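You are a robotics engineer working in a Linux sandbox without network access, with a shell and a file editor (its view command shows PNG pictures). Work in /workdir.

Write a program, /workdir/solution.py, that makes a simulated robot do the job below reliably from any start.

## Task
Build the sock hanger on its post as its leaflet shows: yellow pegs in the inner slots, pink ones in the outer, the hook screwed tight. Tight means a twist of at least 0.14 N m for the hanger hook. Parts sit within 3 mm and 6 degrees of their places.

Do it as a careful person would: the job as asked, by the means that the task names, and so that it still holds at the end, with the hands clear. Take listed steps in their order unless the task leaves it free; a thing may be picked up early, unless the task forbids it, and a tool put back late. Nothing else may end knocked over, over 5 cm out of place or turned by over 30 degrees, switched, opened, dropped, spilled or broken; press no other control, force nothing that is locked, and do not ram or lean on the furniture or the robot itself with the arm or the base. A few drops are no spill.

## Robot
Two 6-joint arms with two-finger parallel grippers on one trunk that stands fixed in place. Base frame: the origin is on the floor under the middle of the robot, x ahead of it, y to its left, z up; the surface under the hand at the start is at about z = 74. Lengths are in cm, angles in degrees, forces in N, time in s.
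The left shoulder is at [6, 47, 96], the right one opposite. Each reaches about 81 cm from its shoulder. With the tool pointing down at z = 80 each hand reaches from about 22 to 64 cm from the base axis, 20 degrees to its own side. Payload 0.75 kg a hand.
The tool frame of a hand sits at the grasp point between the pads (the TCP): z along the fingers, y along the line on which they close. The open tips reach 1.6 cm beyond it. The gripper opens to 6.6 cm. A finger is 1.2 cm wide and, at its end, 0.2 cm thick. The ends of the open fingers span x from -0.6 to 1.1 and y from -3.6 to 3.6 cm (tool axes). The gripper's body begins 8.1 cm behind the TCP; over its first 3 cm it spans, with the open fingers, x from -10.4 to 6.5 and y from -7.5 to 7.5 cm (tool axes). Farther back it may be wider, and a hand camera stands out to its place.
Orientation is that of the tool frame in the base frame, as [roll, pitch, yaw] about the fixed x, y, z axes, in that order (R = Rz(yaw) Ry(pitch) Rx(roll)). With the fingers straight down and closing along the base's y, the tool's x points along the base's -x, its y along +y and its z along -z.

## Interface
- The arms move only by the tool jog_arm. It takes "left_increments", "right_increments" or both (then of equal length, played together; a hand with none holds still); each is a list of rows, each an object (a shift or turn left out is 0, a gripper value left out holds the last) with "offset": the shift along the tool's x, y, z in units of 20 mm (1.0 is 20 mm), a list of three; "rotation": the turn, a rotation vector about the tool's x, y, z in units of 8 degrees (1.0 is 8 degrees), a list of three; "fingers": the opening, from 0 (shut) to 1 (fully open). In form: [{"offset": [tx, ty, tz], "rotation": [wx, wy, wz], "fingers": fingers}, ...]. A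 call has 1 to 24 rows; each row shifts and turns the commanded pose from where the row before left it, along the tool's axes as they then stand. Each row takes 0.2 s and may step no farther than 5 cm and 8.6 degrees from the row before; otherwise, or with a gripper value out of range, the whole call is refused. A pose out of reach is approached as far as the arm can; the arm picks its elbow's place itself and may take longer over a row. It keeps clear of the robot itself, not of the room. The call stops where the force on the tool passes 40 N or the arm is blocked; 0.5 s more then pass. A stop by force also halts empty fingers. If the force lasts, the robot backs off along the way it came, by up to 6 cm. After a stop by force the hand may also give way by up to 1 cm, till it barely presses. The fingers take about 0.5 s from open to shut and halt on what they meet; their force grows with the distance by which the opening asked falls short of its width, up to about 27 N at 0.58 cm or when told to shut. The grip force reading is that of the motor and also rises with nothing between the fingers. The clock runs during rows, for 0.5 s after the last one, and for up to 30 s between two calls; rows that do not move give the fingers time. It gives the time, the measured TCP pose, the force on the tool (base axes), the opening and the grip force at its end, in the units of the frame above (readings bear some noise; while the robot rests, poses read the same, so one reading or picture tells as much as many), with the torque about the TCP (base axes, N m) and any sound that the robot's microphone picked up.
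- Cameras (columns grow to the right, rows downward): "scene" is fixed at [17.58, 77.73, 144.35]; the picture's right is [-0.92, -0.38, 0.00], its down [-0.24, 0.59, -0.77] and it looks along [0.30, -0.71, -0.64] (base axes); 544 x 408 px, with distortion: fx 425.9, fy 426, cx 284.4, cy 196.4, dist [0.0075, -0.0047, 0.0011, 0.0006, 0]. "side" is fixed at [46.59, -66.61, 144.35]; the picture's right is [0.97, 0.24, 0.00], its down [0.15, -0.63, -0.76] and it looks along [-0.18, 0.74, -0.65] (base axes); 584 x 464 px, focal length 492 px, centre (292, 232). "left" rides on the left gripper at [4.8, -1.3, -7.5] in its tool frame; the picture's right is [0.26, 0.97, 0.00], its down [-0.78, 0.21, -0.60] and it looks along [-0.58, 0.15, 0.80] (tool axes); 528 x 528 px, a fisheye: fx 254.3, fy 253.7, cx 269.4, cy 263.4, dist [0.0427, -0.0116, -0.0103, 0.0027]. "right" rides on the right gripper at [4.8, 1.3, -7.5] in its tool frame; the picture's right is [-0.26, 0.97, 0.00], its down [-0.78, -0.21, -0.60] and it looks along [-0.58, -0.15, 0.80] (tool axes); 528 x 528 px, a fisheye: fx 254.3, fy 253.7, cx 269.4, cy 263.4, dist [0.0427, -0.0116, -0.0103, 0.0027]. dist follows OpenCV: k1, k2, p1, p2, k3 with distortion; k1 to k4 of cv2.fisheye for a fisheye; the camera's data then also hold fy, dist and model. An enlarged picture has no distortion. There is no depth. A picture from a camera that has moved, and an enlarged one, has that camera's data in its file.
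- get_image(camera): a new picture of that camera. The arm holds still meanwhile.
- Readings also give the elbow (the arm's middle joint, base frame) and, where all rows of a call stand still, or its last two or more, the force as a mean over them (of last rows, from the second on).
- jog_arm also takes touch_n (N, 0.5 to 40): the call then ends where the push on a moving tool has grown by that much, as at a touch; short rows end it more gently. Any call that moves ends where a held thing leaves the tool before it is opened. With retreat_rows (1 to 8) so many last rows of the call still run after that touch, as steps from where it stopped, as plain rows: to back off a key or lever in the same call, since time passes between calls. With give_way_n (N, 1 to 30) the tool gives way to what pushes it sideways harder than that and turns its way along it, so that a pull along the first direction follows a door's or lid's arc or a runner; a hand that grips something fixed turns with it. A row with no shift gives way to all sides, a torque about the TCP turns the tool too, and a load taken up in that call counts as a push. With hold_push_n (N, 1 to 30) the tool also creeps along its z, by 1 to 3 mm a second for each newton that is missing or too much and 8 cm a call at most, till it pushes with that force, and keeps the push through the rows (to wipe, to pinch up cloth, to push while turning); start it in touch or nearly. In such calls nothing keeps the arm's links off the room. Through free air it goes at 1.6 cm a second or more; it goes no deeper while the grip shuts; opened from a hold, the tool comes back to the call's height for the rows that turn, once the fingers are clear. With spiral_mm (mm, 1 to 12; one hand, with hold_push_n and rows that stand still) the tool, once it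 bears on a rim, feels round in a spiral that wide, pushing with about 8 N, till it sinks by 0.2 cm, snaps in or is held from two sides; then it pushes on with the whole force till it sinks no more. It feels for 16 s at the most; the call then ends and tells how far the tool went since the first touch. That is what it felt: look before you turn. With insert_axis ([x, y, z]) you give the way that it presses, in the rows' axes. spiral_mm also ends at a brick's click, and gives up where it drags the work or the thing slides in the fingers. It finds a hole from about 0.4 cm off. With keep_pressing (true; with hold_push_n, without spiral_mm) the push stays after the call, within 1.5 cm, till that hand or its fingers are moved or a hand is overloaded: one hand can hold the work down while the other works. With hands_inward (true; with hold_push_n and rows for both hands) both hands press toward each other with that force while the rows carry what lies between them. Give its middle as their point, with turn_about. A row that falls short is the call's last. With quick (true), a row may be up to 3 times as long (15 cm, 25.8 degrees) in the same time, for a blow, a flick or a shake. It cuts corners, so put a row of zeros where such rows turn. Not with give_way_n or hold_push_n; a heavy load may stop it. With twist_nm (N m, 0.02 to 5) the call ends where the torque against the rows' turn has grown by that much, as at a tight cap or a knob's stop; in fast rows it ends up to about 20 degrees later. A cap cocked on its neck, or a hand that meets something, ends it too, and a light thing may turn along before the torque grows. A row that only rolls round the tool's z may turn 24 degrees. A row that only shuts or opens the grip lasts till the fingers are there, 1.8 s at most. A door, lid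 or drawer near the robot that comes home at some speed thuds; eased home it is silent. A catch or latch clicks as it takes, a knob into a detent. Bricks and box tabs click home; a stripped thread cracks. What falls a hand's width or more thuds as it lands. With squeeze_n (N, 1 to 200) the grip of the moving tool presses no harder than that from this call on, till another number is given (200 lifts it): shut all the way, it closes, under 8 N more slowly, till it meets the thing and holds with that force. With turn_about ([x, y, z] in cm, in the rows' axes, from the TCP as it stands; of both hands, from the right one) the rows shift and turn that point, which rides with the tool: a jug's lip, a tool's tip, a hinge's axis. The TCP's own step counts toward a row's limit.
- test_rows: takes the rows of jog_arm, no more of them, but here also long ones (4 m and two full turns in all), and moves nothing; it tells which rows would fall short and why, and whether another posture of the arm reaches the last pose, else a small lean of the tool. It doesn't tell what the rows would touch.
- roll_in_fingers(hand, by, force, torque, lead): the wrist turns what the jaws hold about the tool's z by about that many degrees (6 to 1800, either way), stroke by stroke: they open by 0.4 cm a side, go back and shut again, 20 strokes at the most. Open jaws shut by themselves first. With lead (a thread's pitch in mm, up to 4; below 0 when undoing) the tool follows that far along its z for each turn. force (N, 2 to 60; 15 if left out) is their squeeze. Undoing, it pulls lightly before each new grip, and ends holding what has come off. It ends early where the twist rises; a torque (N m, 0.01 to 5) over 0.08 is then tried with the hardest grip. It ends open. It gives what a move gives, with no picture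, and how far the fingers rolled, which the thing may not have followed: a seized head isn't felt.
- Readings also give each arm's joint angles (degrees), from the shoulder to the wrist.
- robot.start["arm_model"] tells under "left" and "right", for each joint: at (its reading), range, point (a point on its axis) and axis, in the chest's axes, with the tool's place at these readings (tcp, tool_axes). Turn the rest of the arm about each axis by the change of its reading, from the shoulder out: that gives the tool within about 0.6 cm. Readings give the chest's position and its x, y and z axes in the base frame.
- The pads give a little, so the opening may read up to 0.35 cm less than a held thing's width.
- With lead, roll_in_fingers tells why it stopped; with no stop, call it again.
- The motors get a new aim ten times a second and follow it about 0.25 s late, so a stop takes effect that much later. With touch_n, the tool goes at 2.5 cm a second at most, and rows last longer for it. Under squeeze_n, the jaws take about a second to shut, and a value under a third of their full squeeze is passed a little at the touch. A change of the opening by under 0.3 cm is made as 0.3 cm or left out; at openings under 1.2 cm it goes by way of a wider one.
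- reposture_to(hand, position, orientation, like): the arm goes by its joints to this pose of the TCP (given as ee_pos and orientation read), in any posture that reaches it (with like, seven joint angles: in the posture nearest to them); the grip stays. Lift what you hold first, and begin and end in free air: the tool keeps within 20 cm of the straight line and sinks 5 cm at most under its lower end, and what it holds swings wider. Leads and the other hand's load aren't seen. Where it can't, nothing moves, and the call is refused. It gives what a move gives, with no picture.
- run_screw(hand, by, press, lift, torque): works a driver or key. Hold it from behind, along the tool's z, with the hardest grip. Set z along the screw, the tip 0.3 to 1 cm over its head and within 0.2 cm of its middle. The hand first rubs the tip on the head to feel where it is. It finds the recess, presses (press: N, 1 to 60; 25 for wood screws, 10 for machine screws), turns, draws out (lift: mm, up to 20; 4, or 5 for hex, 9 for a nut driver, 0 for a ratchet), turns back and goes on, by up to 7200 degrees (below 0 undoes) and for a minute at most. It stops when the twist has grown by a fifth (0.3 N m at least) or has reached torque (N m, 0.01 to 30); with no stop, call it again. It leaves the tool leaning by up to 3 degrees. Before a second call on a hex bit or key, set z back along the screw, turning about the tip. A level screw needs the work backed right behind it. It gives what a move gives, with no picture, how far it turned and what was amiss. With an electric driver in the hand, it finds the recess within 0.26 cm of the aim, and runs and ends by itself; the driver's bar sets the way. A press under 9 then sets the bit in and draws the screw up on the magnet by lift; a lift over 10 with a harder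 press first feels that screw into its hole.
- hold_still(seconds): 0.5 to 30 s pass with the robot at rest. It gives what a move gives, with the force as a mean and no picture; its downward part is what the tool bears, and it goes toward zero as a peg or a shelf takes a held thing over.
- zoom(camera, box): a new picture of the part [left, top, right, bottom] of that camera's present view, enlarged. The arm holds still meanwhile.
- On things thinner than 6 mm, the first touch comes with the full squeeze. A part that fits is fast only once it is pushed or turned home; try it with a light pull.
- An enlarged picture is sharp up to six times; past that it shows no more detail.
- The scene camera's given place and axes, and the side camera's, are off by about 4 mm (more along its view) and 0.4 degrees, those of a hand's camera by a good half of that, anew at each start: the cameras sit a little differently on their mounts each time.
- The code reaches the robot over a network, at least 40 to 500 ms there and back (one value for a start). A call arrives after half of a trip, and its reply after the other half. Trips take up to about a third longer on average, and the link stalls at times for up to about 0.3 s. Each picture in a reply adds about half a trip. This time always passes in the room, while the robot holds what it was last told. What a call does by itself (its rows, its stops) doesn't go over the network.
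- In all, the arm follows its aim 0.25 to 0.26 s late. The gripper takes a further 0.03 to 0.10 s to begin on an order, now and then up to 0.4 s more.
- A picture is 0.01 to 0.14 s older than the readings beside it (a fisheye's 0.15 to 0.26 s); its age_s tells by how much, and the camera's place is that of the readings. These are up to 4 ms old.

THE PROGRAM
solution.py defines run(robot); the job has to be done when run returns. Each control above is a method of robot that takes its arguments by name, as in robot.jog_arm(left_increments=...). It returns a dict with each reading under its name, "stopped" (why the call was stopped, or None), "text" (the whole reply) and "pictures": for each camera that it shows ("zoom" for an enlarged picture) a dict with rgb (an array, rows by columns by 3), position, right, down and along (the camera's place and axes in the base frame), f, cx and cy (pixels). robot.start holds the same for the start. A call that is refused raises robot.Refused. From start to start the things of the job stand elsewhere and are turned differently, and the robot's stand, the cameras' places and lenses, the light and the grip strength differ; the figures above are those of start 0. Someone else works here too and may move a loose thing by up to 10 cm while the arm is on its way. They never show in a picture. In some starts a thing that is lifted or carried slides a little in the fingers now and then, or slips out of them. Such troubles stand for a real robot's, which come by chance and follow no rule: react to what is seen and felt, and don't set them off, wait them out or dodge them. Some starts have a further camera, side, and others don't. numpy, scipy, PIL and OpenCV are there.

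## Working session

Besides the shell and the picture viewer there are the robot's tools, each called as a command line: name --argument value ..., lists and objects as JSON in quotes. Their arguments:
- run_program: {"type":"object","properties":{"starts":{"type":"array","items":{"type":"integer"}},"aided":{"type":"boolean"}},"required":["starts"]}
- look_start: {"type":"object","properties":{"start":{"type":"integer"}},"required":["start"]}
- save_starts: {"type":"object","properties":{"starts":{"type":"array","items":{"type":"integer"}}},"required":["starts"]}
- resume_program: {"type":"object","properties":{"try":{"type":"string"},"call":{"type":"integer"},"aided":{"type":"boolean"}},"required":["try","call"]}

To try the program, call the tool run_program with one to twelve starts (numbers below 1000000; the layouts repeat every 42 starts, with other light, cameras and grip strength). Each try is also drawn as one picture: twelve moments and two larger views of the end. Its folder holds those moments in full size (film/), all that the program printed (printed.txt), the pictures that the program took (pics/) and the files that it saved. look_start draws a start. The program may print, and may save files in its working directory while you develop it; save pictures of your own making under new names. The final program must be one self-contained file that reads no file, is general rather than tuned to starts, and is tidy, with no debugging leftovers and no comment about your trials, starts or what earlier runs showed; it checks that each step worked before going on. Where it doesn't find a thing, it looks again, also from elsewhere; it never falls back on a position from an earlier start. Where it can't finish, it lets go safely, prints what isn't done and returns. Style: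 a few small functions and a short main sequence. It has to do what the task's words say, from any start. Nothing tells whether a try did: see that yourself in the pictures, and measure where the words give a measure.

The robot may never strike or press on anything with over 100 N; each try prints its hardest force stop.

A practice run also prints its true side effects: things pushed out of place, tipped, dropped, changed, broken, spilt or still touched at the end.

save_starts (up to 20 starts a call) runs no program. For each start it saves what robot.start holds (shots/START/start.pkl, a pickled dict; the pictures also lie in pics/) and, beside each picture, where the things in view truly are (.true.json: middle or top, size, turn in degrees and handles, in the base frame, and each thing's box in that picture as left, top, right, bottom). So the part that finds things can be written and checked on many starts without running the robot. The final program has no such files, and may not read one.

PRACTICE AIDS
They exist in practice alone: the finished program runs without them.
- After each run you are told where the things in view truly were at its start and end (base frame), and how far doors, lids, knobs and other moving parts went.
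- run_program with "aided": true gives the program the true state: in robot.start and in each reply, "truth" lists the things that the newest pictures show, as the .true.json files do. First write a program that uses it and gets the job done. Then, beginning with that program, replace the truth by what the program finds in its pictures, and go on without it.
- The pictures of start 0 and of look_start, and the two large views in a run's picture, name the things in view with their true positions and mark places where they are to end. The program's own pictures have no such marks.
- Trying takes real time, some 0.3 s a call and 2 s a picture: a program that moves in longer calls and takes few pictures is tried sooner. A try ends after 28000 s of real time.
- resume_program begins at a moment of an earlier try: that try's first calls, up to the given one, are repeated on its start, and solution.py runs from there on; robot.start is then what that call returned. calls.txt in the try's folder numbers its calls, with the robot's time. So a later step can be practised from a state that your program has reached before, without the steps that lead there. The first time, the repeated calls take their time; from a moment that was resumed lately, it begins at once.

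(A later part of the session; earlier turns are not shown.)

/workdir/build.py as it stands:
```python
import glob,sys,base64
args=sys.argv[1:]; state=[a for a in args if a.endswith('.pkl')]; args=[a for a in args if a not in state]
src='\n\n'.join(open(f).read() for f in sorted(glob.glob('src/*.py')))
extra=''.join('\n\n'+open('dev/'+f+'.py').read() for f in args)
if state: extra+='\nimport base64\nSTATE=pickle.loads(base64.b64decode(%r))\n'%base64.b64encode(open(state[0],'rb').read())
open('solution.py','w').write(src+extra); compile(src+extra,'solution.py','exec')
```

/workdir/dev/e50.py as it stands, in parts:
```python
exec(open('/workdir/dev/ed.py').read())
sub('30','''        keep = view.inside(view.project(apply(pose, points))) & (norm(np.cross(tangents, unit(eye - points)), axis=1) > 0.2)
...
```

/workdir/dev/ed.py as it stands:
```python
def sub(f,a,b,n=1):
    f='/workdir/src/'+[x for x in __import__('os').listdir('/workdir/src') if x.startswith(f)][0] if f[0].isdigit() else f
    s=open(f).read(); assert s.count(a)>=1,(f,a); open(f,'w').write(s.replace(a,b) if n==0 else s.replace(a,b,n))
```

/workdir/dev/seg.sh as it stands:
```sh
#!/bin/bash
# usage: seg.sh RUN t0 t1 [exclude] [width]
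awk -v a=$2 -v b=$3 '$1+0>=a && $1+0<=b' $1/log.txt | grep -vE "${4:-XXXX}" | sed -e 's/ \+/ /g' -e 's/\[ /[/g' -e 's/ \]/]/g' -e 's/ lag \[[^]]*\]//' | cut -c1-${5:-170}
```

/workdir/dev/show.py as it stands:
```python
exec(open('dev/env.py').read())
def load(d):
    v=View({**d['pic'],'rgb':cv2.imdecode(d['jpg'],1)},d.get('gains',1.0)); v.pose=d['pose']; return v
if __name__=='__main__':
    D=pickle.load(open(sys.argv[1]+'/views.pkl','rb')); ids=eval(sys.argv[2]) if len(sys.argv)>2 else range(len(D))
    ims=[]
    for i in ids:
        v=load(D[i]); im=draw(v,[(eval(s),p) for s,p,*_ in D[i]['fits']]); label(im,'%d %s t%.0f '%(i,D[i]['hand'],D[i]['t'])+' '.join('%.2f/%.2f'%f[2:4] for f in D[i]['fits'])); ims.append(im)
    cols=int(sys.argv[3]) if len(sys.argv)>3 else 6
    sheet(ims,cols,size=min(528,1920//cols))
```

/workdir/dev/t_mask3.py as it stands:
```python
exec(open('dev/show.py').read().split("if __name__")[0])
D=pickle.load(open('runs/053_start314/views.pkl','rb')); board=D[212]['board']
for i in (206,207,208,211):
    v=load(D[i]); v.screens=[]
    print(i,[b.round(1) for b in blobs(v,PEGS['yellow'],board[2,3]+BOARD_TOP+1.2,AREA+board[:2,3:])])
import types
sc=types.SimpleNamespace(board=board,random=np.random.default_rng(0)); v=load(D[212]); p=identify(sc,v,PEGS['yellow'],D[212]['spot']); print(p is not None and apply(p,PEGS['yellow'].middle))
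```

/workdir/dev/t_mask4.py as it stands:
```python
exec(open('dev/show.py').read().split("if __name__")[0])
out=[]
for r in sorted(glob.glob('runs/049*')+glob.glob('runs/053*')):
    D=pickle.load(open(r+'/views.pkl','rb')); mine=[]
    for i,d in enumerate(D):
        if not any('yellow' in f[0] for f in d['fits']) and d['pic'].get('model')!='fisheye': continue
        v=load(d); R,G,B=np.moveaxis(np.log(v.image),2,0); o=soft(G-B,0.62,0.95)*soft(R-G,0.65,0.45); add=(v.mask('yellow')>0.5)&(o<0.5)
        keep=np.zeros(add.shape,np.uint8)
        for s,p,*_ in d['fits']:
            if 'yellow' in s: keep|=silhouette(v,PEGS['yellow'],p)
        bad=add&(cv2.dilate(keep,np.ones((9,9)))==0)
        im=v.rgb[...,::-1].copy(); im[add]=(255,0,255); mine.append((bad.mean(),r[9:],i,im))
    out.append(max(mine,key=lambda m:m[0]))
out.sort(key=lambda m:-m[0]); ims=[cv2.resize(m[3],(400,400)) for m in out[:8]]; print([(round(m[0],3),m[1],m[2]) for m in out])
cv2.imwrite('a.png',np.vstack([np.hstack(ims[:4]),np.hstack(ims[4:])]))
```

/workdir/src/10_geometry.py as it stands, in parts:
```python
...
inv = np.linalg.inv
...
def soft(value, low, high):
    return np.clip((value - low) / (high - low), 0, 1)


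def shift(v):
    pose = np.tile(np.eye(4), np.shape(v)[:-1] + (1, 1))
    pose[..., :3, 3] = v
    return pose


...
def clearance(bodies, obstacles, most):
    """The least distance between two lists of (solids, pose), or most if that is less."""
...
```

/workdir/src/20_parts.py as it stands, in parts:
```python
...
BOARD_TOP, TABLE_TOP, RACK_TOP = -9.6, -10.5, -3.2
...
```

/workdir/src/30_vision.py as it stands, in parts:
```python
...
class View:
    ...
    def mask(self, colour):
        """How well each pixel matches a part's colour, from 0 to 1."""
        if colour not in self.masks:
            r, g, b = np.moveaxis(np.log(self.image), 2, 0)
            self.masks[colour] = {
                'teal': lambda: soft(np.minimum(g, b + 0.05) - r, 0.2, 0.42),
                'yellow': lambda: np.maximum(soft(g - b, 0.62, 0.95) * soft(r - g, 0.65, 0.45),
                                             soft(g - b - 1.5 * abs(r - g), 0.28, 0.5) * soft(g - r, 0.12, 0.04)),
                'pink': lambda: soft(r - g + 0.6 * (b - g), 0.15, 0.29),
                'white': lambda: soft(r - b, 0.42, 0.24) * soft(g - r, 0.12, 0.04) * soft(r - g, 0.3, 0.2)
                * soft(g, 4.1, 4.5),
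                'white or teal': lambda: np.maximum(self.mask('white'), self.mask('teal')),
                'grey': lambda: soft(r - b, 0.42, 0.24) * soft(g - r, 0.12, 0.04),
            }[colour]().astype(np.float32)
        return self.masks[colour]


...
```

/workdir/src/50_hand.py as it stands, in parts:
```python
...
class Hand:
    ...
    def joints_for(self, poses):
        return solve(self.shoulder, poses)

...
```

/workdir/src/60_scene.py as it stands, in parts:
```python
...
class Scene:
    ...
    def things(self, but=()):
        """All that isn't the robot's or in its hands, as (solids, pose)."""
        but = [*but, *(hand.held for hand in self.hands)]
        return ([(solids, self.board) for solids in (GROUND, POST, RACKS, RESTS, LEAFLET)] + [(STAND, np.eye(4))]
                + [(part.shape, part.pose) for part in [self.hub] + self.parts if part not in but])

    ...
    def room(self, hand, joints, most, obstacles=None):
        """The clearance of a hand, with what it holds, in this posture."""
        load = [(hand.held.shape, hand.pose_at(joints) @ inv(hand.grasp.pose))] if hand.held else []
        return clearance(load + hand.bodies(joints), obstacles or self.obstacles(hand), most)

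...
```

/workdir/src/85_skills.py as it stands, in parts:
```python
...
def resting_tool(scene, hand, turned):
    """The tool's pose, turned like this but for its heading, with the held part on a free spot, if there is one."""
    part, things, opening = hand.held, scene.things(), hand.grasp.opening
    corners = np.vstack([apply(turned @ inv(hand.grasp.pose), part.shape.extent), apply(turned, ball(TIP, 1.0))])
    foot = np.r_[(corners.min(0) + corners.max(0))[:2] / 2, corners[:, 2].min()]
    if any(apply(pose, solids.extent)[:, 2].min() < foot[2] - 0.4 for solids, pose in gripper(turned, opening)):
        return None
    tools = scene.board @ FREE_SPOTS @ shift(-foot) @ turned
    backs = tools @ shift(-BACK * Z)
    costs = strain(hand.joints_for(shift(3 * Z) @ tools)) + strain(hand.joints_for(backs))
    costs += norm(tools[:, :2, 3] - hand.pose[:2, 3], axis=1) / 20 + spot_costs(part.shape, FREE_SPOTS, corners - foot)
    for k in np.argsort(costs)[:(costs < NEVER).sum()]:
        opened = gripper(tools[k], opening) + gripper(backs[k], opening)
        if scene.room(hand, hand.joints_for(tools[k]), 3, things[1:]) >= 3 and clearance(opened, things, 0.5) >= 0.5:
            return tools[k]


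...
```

View /workdir/a.png

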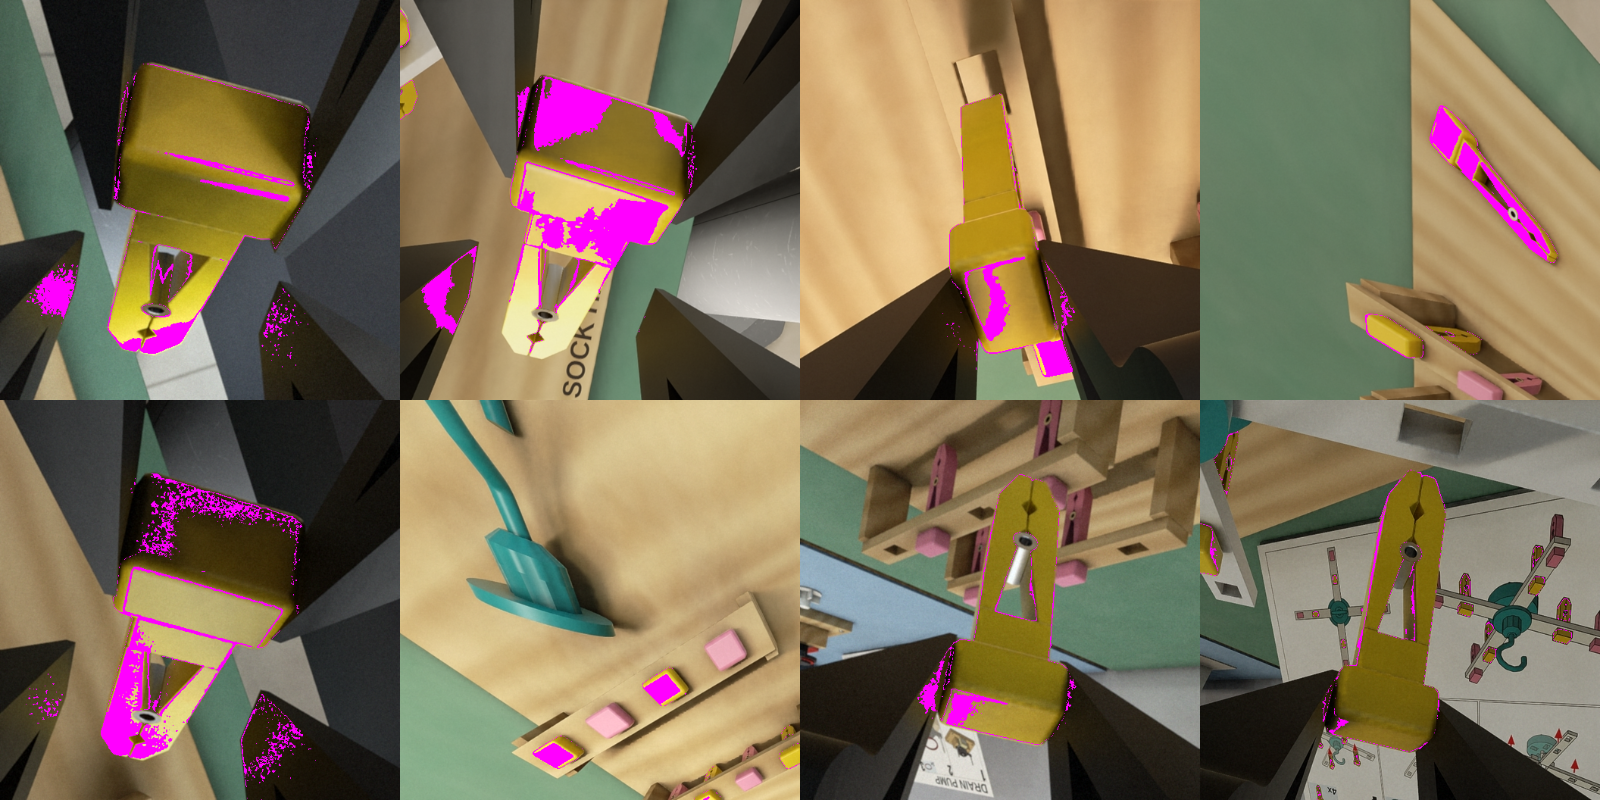

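```bash
cd /workdir && python - <<'EOF'
exec(open('/workdir/dev/ed.py').read())
sub('30', """                'yellow': lambda: np.maximum(soft(g - b, 0.62, 0.95) * soft(r - g, 0.65, 0.45),
                                             soft(g - b - 1.5 * abs(r - g), 0.28, 0.5) * soft(g - r, 0.12, 0.04)),
""", """                'pale yellow': lambda: soft(g - b - 1.5 * abs(r - g), 0.28, 0.5) * soft(g, 4.3, 4.7),
                'yellow': lambda: np.maximum(soft(g - b, 0.62, 0.95) * soft(r - g, 0.65, 0.45),
                                             self.mask('pale yellow')),
""")
sub('85', """        if scene.room(hand, hand.joints_for(tools[k]), 3, things[1:]) >= 3 and clearance(opened, things, 0.5) >= 0.5:
            return tools[k]
""", """        above = [(part.shape, shift(-BOARD_TOP * Z) @ tools[k] @ inv(hand.grasp.pose))]  # free, to find it again
        if (clearance(above, things, 2) >= 2 and scene.room(hand, hand.joints_for(tools[k]), 3, things[1:]) >= 3
                and clearance(opened, things, 0.5) >= 0.5):
            return tools[k]
""")
EOF
awk 'length>120' src/*.py; python dev/t_mask3.py; for s in 1 2; do OMP_NUM_THREADS=1 python dev/t_put.py $s 70 > /tmp/put$s.txt 2>&1 & done; wait; cat /tmp/put[12].txt | wc -l; cat /tmp/put[12].txt | awk '!/top/ || $9>8 || $NF>6' | sort; python dev/t_mask4.py; OMP_NUM_THREADS=1 python dev/t_mask2.py 'runs/053*'
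```

```text
206 [array([60.3, 11.9, 76.1]), array([55. ,  3. , 76.1]), array([ 34.2, -34.7,  76.1]), array([ 47.3, -35.3,  76.1]), array([40.8, 13.8, 76.1]), array([ 44.6, -35.2,  76.1])]
207 [array([41.6, 15.1, 76.1]), array([ 34.1, -34.8,  76.1]), array([43.8, 24.8, 76.1]), array([ 48.1, -36.6,  76.1]), array([ 44.9, -35.5,  76.1])]
208 [array([ 34.1, -34.9,  76.1]), array([ 47.3, -32.4,  76.1]), array([ 44.5, -34.8,  76.1])]
211 [array([ 34.2, -34.5,  76.1]), array([ 48.3, -40.4,  76.1]), array([ 45.1, -36. ,  76.1])]
[ 34.47 -35.07  74.52]
140
ARM l lean -45 w2.2 low 0.4 top 8.1 xmin 12 |y| 23 r 21 cpu 4.8
ARM l lean -90 w2.2 low 0.0 top 8.6 xmin -9 |y| 21 r 16 cpu 0.6
ARM l lean 90 w1.0 low 0.0 top 9.4 xmin -9 |y| 11 r 9 cpu 3.2
ARM r lean -60 w2.2 low 0.0 top 10.2 xmin 6 |y| 14 r 12 cpu 4.1
ARM r lean -90 w2.2 low 0.0 top 8.8 xmin -10 |y| 15 r 12 cpu 1.6
ARM r lean 0 w2.2 low 0.0 top 5.0 xmin 6 |y| 15 r 12 cpu 7.5
ARM r lean 60 w2.2 low 0.0 top 8.1 xmin -9 |y| 38 r 33 cpu 3.4
ARM r lean 90 w2.2 low 0.0 top 12.4 xmin -1 |y| 17 r 11 cpu 6.0
HOOK l lean 75 w2.7 low 0.0 top 7.2 xmin -4 |y| 23 r 20 cpu 6.4
HOOK r lean -45 w2.7 low 0.0 top 10.1 xmin -14 |y| 39 r 37 cpu 0.1
PEGS['yel l lean -22 w1.5 low 0.2 top 6.4 xmin -8 |y| 23 r 23 cpu 6.1
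PEGS['yel l lean 0 w1.5 low 0.4 top 7.4 xmin -4 |y| 21 r 20 cpu 9.9
[(np.float64(0.006), 'start314', 212), (np.float64(0.005), 'start327', 178), (np.float64(0.004), 'start323', 206), (np.float64(0.004), 'start317', 45), (np.float64(0.003), 'start328', 232), (np.float64(0.003), 'start325', 50), (np.float64(0.002), 'start319', 227), (np.float64(0.002), 'start324', 219), (np.float64(0.002), 'start328', 250), (np.float64(0.002), 'start326', 200), (np.float64(0.002), 'start338', 233), (np.float64(0.002), 'start319', 19), (np.float64(0.002), 'start306', 240), (np.float64(0.002), 'start318', 183), (np.float64(0.002), 'start311', 235), (np.float64(0.001), 'start320', 234), (np.float64(0.001), 'start322', 206), (np.float64(0.001), 'start321', 154)]
176 match old/new [0.73 0.74] diff pct [-0.08 -0.06 -0.01  0.    0.05  0.17  0.24]
off old [0.02 0.15 0.44] new [0.03 0.13 0.39] added area [0.   0.01 0.02 0.02]
```

```bash
cd /workdir && for r in 311 328; do echo == $r; t=$(grep -E "STEP push False" runs/053_start$r/log.txt | head -1 | awk '{print int($1)}'); dev/seg.sh runs/053_start$r $((t-14)) $((t+45)) "LOOK|TEXT|locate|YAW" 190 | head -40; done
```

```text
== 311
1559.7 r 6 q [35. 21. 85. 5. 75. 79.] p [41.7 -19.51 94.03] err [0.17 -0.16 0.03] F [-0.5, 0.5, 1.0] [-0.04, 0.08, 0.05] w 2.07 
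1560.9 r 3 q [36. 21. 84. 5. 75. 79.] p [41.61 -19.36 93.96] err [0.07 -0.02 -0.04] F [-0.2, 0.5, 0.4] [-0.01, -0.02, 0.04] w 2.07 
1560.9 FIT past [-0.22] h 0.63 rot [12.7 -0.1 -0.3] F [-0.2, 0.5, 0.4] goal [40.38 -18.2 85.66] [0. 0. 0.3]
1563.7 r 5 q [36. 21. 86. 6. 72. 79.] p [41.56 -19.3 92.65] err [0.05 0.03 0.13] F [0.4, -0.4, 1.7] [-0.1, 0.07, 0.02] w 2.07 
1565.3 r 5 q [35. 22. 86. 6. 73. 78.] p [41.84 -19.58 92.54] err [-0.06 0.14 0.02] F [-3.8, -2.5, -0.8] [0.03, -0.11, 0.03] w 2.07 
1565.3 FIT past [0.05] h -0.89 rot [13. -0.2 0.2] F [-3.8, -2.5, -0.8] goal [40.41 -18.17 85.77] [0. 0. 0.2]
1570.8 r 19 q [43. 21. 89. -8. 70. 90.] p [40.69 -18.58 92.31] err [0.08 -0.23 0.25] F [0.8, 1.5, 1.0] [-0.1, 0.17, 0.0] w 2.07 
1570.8 FIT past [0.17] h -0.77 rot [-0.1 -0.4 -0.1] F [0.8, 1.5, 1.0] goal [40.44 -18.34 85.28] [0. 0. 0.1]
1570.8 STEP enter True cpu 1.8
1573.6 r 5 q [43. 21. 90. -9. 69. 91.] p [40.51 -18.78 91.36] err [-0.07 -0.31 0.31] F [-5.4, -4.4, 7.6] [-0.32, 0.4, -0.03] w 2.09 
1573.6 FIT past [0.07] h -0.81 rot [0.5 0.3 -0.6] F [-5.4, -4.4, 7.6] goal [40.28 -18.63 84.34] [0. 0. 0.6]
1573.6 STEP push False cpu 0.9
1577.4 r 10 q [43. 19. 86. -9. 75. 90.] p [40.59 -18.76 94.74] err [0.08 0.02 0.04] F [0.7, 0.4, -1.8] [0.11, -0.08, 0.03] w 2.09 
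1579.0 r 5 q [35. 19. 82. 4. 80. 78.] p [41.71 -20.03 97.06] err [-0.02 -0. 0.19] F [-2.6, -2.5, -1.3] [0.05, -0.09, 0.04] w 2.09 
1583.1 r 7 q [36. 21. 84. 5. 75. 79.] p [41.68 -19.33 94.12] err [0.1 0. 0.01] F [0.7, 1.0, 1.5] [-0.08, 0.0, 0.02] w 2.09 
1583.1 FIT past [-0.22] h 0.77 rot [12.5 -0.1 0.1] F [0.7, 1.0, 1.5] goal [40.42 -18.23 85.68] [0. 0. 0.5]
1586.1 r 6 q [36. 21. 87. 5. 72. 78.] p [41.57 -19.33 92.57] err [0.01 0.02 0.03] F [0.8, -0.1, 1.4] [-0.07, 0.05, 0.0] w 2.09 
1587.7 r 5 q [35. 22. 86. 6. 73. 78.] p [41.82 -19.68 92.43] err [-0.13 0.06 -0.11] F [-2.7, -1.8, 0.3] [0.01, 0.03, -0.02] w 2.09 
1587.7 FIT past [0.04] h -0.98 rot [13. -0.1 0.] F [-2.7, -1.8, 0.3] goal [40.45 -18.23 85.75] [0. 0. 0.5]
1593.3 r 19 q [43. 20. 89. -8. 70. 90.] p [40.69 -18.64 92.21] err [0.04 -0.22 0.17] F [0.7, 0.9, 1.9] [-0.17, 0.28, -0.04] w 2.09 
1593.3 FIT past [0.14] h -0.82 rot [-0.1 -0.3 -0.3] F [0.7, 0.9, 1.9] goal [40.5 -18.4 85.24] [0. 0. 0.5]
1593.3 STEP enter True cpu 1.8
1596.1 r 5 q [43. 21. 90. -9. 69. 90.] p [40.52 -18.82 91.22] err [-0.12 -0.3 0.14] F [-4.5, -4.4, 7.2] [-0.3, 0.46, -0.05] w 2.09 
1596.1 FIT past [0.04] h -0.94 rot [0.6 0.4 -0.5] F [-4.5, -4.4, 7.2] goal [40.32 -18.66 84.33] [0. 0. 0.8]
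1596.1 STEP push False cpu 0.9
1599.9 r 10 q [43. 19. 87. -9. 74. 89.] p [40.49 -18.9 94.79] err [-0.03 -0.08 0.09] F [0.5, 0.3, -3.0] [0.12, -0.04, 0.03] w 2.09 
1601.5 r 5 q [35. 18. 82. 4. 79. 78.] p [41.73 -20.12 97.28] err [-0.03 -0.04 0.4] F [-3.6, -1.9, -0.8] [0.06, -0.09, 0.02] w 2.09 
1602.7 r 3 q [35. 19. 82. 5. 79. 78.] p [41.75 -20.03 96.64] err [-0.01 0.04 -0.23] F [-2.7, -1.6, 0.5] [-0.08, 0.01, 0.05] w 2.09 
1606.8 r 7 q [35. 21. 85. 5. 75. 78.] p [41.69 -19.34 93.67] err [0.07 0.03 -0.45] F [1.7, 0.8, 1.0] [-0.09, 0.05, 0.0] w 2.09 
1608.0 r 3 q [35. 21. 85. 5. 75. 78.] p [41.49 -19.48 93.71] err [-0.14 -0.11 -0.41] F [1.8, 1.2, -2.4] [0.02, -0.09, 0.02] w 2.09 
1608.0 FIT past [-0.36] h 0.30 rot [13.1 0.8 -0.2] F [1.8, 1.2, -2.4] goal [40.48 -18.21 85.77] [0. 0. 0.6]
1610.5 r 3 q [35. 21. 85. 5. 75. 78.] p [41.48 -19.41 93.77] err [-0.15 -0.07 -0.35] F [1.2, 1.1, -1.6] [0.02, -0.04, -0.01] w 2.09 
1611.8 r 3 q [35. 21. 85. 6. 75. 78.] p [41.55 -19.29 93.93] err [-0.08 0.05 -0.19] F [2.5, 1.0, -1.8] [-0.06, 0.02, 0.03] w 2.09 
1611.8 FIT past [-0.48] h 0.65 rot [13.2 0.1 0.3] F [2.5, 1.0, -1.8] goal [40.47 -18.25 85.63] [0. 0. 0.6]
1614.9 r 6 q [35. 22. 86. 6. 72. 78.] p [41.57 -19.25 92.49] err [-0.04 0.12 0.01] F [0.1, -0.3, 1.4] [-0.13, 0.06, 0.02] w 2.09 
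1616.5 r 5 q [35. 22. 86. 6. 72. 77.] p [41.81 -19.57 92.3] err [-0.18 0.19 -0.19] F [-1.1, -0.5, 0.0] [-0.03, 0.08, 0.01] w 2.09 
1616.5 FIT past [-0.11] h -0.32 rot [13.3 0.1 0.6] F [-1.1, -0.5, 0.0] goal [40.27 -18.44 84.97] [0. 0. 0.3]
== 328
1774.0 r 6 q [45. 53. 33. 14. 64. 1.] p [50.57 3.64 94.37] err [0.08 0.01 -0.01] F [-1.7, -1.0, 0.6] [-0.06, 0.03, 0.02] w 1.28 
1774.0 FIT past [-0.21] h 0.68 rot [12.5 0.3 0.2] F [-1.7, -1.0, 0.6] goal [49.69 5. 85.52] [0. 0. 0.9]
1777.4 r 6 q [45. 53. 37. 14. 61. -0.] p [50.51 3.73 92.76] err [0.06 0.11 -0.12] F [8.2, 8.8, 1.0] [-0.01, -0.06, -0.01] w 1.28 
1779.2 r 5 q [45. 53. 37. 14. 61. -0.] p [50.76 3.4 92.93] err [-0.09 0.16 0.05] F [0.3, 1.0, -1.8] [0.02, -0.09, 0.0] w 1.28 
1779.2 FIT past [-0.13] h -0.79 rot [12.7 0.3 0.8] F [0.3, 1.0, -1.8] goal [49.77 4.8 85.55] [0. 0. 0.3]
1785.0 r 18 q [50. 53. 35. -2. 62. 6.] p [49.67 4.54 92.75] err [0.15 0.09 0.45] F [-4.1, -5.3, 0.3] [0.2, -0.11, 0.0] w 1.28 
1785.0 FIT past [0.01] h -1.00 rot [-0.5 0.4 1.1] F [-4.1, -5.3, 0.3] goal [49.75 4.58 85.55] [0. 0. -0.9]
1785.0 STEP enter True cpu 1.3
1788.1 r 5 q [51. 52. 40. -3. 58. 8.] p [49.56 4.65 92.09] err [0.08 0.35 0.73] F [8.5, 9.6, 2.2] [0.16, -0.13, 0.01] w 1.28 
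1788.1 FIT past [0.03] h -0.94 rot [0.2 -2. -0.3] F [8.5, 9.6, 2.2] goal [49.77 4.93 84.8] [0. 0. 0.1]
1788.1 STEP push False cpu 0.6
1792.3 r 10 q [51. 52. 33. -3. 64. 7.] p [49.54 4.68 94.96] err [-0.02 0.03 0.01] F [-6.5, -6.3, -1.4] [0.08, 0.02, -0.02] w 1.28 
1794.2 r 6 q [44. 52. 31. 13. 68. 2.] p [50.66 2.62 96.68] err [0.16 0.03 -0.27] F [3.0, 3.4, -1.2] [-0.01, -0.08, 0.0] w 1.28 
1797.7 r 6 q [45. 54. 30. 12. 67. 3.] p [50.77 3.46 94.52] err [0.2 0.14 0.03] F [-1.9, -1.4, 0.3] [-0.05, 0.05, 0.01] w 1.28 
1799.0 r 3 q [45. 54. 31. 12. 66. 3.] p [50.71 3.56 94.33] err [0.15 0.24 -0.17] F [1.5, 1.4, -1.9] [0.07, -0.02, 0.01] w 1.28 
1799.0 FIT past [-0.35] h 0.58 rot [12.7 -0.1 -0.1] F [1.5, 1.4, -1.9] goal [49.78 4.69 85.58] [0. 0. -0.5]
1801.8 r 3 q [45. 54. 30. 12. 66. 3.] p [50.73 3.57 94.46] err [0.19 0.23 0.01] F [4.7, 4.8, 0.3] [-0.06, 0.1, 0.04] w 1.28 
1803.2 r 3 q [45. 53. 33. 12. 65. 3.] p [50.58 3.38 94.27] err [0.04 0.04 -0.17] F [8.5, 7.9, 0.8] [-0.07, 0.02, 0.05] w 1.28 
1803.2 FIT past [-0.28] h 0.56 rot [12.7 0. -0.2] F [8.5, 7.9, 0.8] goal [49.77 4.7 85.54] [0. 0. -0.5]
1806.6 r 6 q [45. 53. 36. 12. 62. 2.] p [50.61 3.44 92.95] err [0.09 0.08 0.05] F [8.9, 9.0, 0.7] [-0.01, 0.0, 0.04] w 1.28 
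1808.4 r 5 q [45. 52. 38. 13. 61. 1.] p [50.84 3.07 92.95] err [-0.07 0.11 0.05] F [7.2, 7.8, -0.4] [0.06, -0.05, -0.01] w 1.28 
1808.4 FIT past [-0.07] h -0.83 rot [12.7 -0.2 0.5] F [7.2, 7.8, -0.4] goal [49.86 4.53 85.62] [0. 0. -1.]
1814.2 r 18 q [51. 53. 36. -4. 62. 9.] p [49.7 4.28 92.85] err [0.1 0.06 0.48] F [2.0, 1.9, 1.7] [-0.05, 0.07, -0.03] w 1.28 
1814.2 FIT past [0.12] h -1.02 rot [-0.4 -0.5 0.4] F [2.0, 1.9, 1.7] goal [49.86 4.52 85.64] [0. 0. -1.8]
1814.2 STEP enter True cpu 1.4
1817.4 r 5 q [51. 53. 38. -4. 59. 9.] p [49.74 4.44 91.83] err [0.17 0.18 0.36] F [7.8, 9.1, 2.8] [0.17, -0.1, 0.03] w 1.28 
1817.4 FIT past [0.14] h -0.97 rot [0.4 -3.2 -1.] F [7.8, 9.1, 2.8] goal [50.02 4.94 84.58] [0. 0. -0.7]
1820.4 r 4 q [51. 58. 27. -3. 67. 7.] p [49.73 4.73 91.2] err [-0.04 0. 0.22] F [-5.5, -7.0, -1.9] [0.09, -0.12, -0.04] w 1.28 
1820.4 FIT past [0.04] h -2.50 rot [-0.1 -0.1 0.4] F [-5.5, -7.0, -1.9] goal [49.79 4.8 85.47] [0. 0. -0.7]
1820.4 STEP push True cpu 1.4
1824.3 r 4 q [51. 59. 27. -4. 67. 9.] p [49.94 4.6 90.87] err [-0.06 0.11 -0.11] F [3.4, 5.3, 0.2] [-0.03, 0.09, 0.02] w 1.28 
1826.4 r 3 q [51. 58. 27. -4. 67. 10.] p [49.93 4.49 90.87] err [-0.18 0.13 -0.12] F [-1.7, -2.5, -1.9] [0.23, -0.14, 0.02] w 1.28 
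1828.5 r 3 q [51. 58. 27. -5. 68. 10.] p [50.02 4.31 91.4] err [-0.17 0.03 0.42] F [-5.9, -6.7, -2.3] [0.11, -0.01, 0.03] w 1.28 
1832.2 r 6 q [51. 59. 26. -3. 68. 5.] p [49.55 5.02 91.23] err [0.13 -0.06 0.25] F [-2.6, -2.6, -0.8] [-0.02, -0.06, -0.03] w 1.28 
```

```bash
cd /workdir && python build.py && cp solution.py old/final_054.py && rm -rf old/src_054 && cp -r src old/src_054 && diff old/final_050.py solution.py; (python -m pyflakes solution.py 2>&1 | head); awk 'length>120' solution.py | wc -l; grep -nE "open\(|truth|pickle|print\(" solution.py
```

```text
357c357,359
<                 'yellow': lambda: soft(g - b, 0.62, 0.95) * soft(r - g, 0.65, 0.45),
---
>                 'pale yellow': lambda: soft(g - b - 1.5 * abs(r - g), 0.28, 0.5) * soft(g, 4.3, 4.7),
>                 'yellow': lambda: np.maximum(soft(g - b, 0.62, 0.95) * soft(r - g, 0.65, 0.45),
>                                              self.mask('pale yellow')),
1532c1534,1535
< FREE_SPOTS = box(range(-11, 13, 4), range(-36, 37, 4), [BOARD_TOP])  # to put a part down, in the board's frame
---
> FREE_SPOTS = (shift(box(range(-11, 14, 4), range(-36, 37, 4), [BOARD_TOP]))[:, None]  # in the board's frame
>               @ turn(np.arange(0, 360, 15)[:, None] * Z)).reshape(-1, 4, 4)
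1616a1620,1627
> def spot_costs(shape, spots, corners):
>     """A part is to rest on the board, back from the edge as far as it may topple, and not under the hanger."""
>     x, y, z = np.swapaxes(spots[:, :3, :3] @ corners.T + spots[:, :3, 3:], 0, 1)
>     safe = (abs(x).max(1) < 15) & (abs(y).max(1) < 40) & (x.min(1) - (shape is not HOOK) * np.ptp(z) > EDGE + 2)
>     under = soft(norm(spots[:, :2, 3], axis=1), 20, 8)
>     return np.where(safe & ((under == 0) | (shape is ARM)), 2 * under, NEVER)
> 
> 
1619c1630
<     part, things = hand.held, scene.things()
---
>     part, things, opening = hand.held, scene.things(), hand.grasp.opening
1621,1623c1632,1635
<     spots = apply(scene.board, FREE_SPOTS[norm(FREE_SPOTS[:, :2], axis=1) > 20])
<     tools = (shift(spots)[:, None] @ turn(np.arange(0, 360, 20)[:, None] * Z)
<              @ shift(-np.r_[corners[:, :2].mean(0), corners[:, 2].min()]) @ turned).reshape(-1, 4, 4)
---
>     foot = np.r_[(corners.min(0) + corners.max(0))[:2] / 2, corners[:, 2].min()]
>     if any(apply(pose, solids.extent)[:, 2].min() < foot[2] - 0.4 for solids, pose in gripper(turned, opening)):
>         return None
>     tools = scene.board @ FREE_SPOTS @ shift(-foot) @ turned
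1626c1638
<     costs += norm(tools[:, :2, 3] - hand.pose[:2, 3], axis=1) / 20
---
>     costs += norm(tools[:, :2, 3] - hand.pose[:2, 3], axis=1) / 20 + spot_costs(part.shape, FREE_SPOTS, corners - foot)
1628,1629c1640,1643
<         opened = gripper(tools[k], hand.grasp.opening) + gripper(backs[k], hand.grasp.opening)
<         if scene.room(hand, hand.joints_for(tools[k]), 3, things[1:]) >= 3 and clearance(opened, things, 0.5) >= 0.5:
---
>         opened = gripper(tools[k], opening) + gripper(backs[k], opening)
>         above = [(part.shape, shift(-BOARD_TOP * Z) @ tools[k] @ inv(hand.grasp.pose))]  # free, to find it again
>         if (clearance(above, things, 2) >= 2 and scene.room(hand, hand.joints_for(tools[k]), 3, things[1:]) >= 3
>                 and clearance(opened, things, 0.5) >= 0.5):
1634c1648,1651
<     """Set the held part on a free spot of the board; the hook on its disc, if that can be."""
---
>     """Lay the held part on a free spot of the board, as flat as can be; the hook rather stands on its disc."""
>     def height(turned):
>         return np.ptp(apply(turned @ inv(hand.grasp.pose), part.shape.extent)[:, 2]) + turned[2, 2]
> 
1636c1653,1654
<     turns = [hand.grasp.pose] * (part.shape is HOOK) + [turn(tilt * Y) for tilt in (180, 150)]
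---
>     leaning = [turn(tilt * Y) @ turn(roll * Z) for tilt in range(120, 180, 15) for roll in range(0, 360, 30)]
>     turns = [hand.grasp.pose] * (part.shape is HOOK) + sorted(leaning + [turn(180 * Y)], key=height)
python3.13: No module named pyflakes
0
1879:        print(f'Stopped because {trouble}. Not done:', ', '.join(NAMES[shape] for shape in to_do))
```

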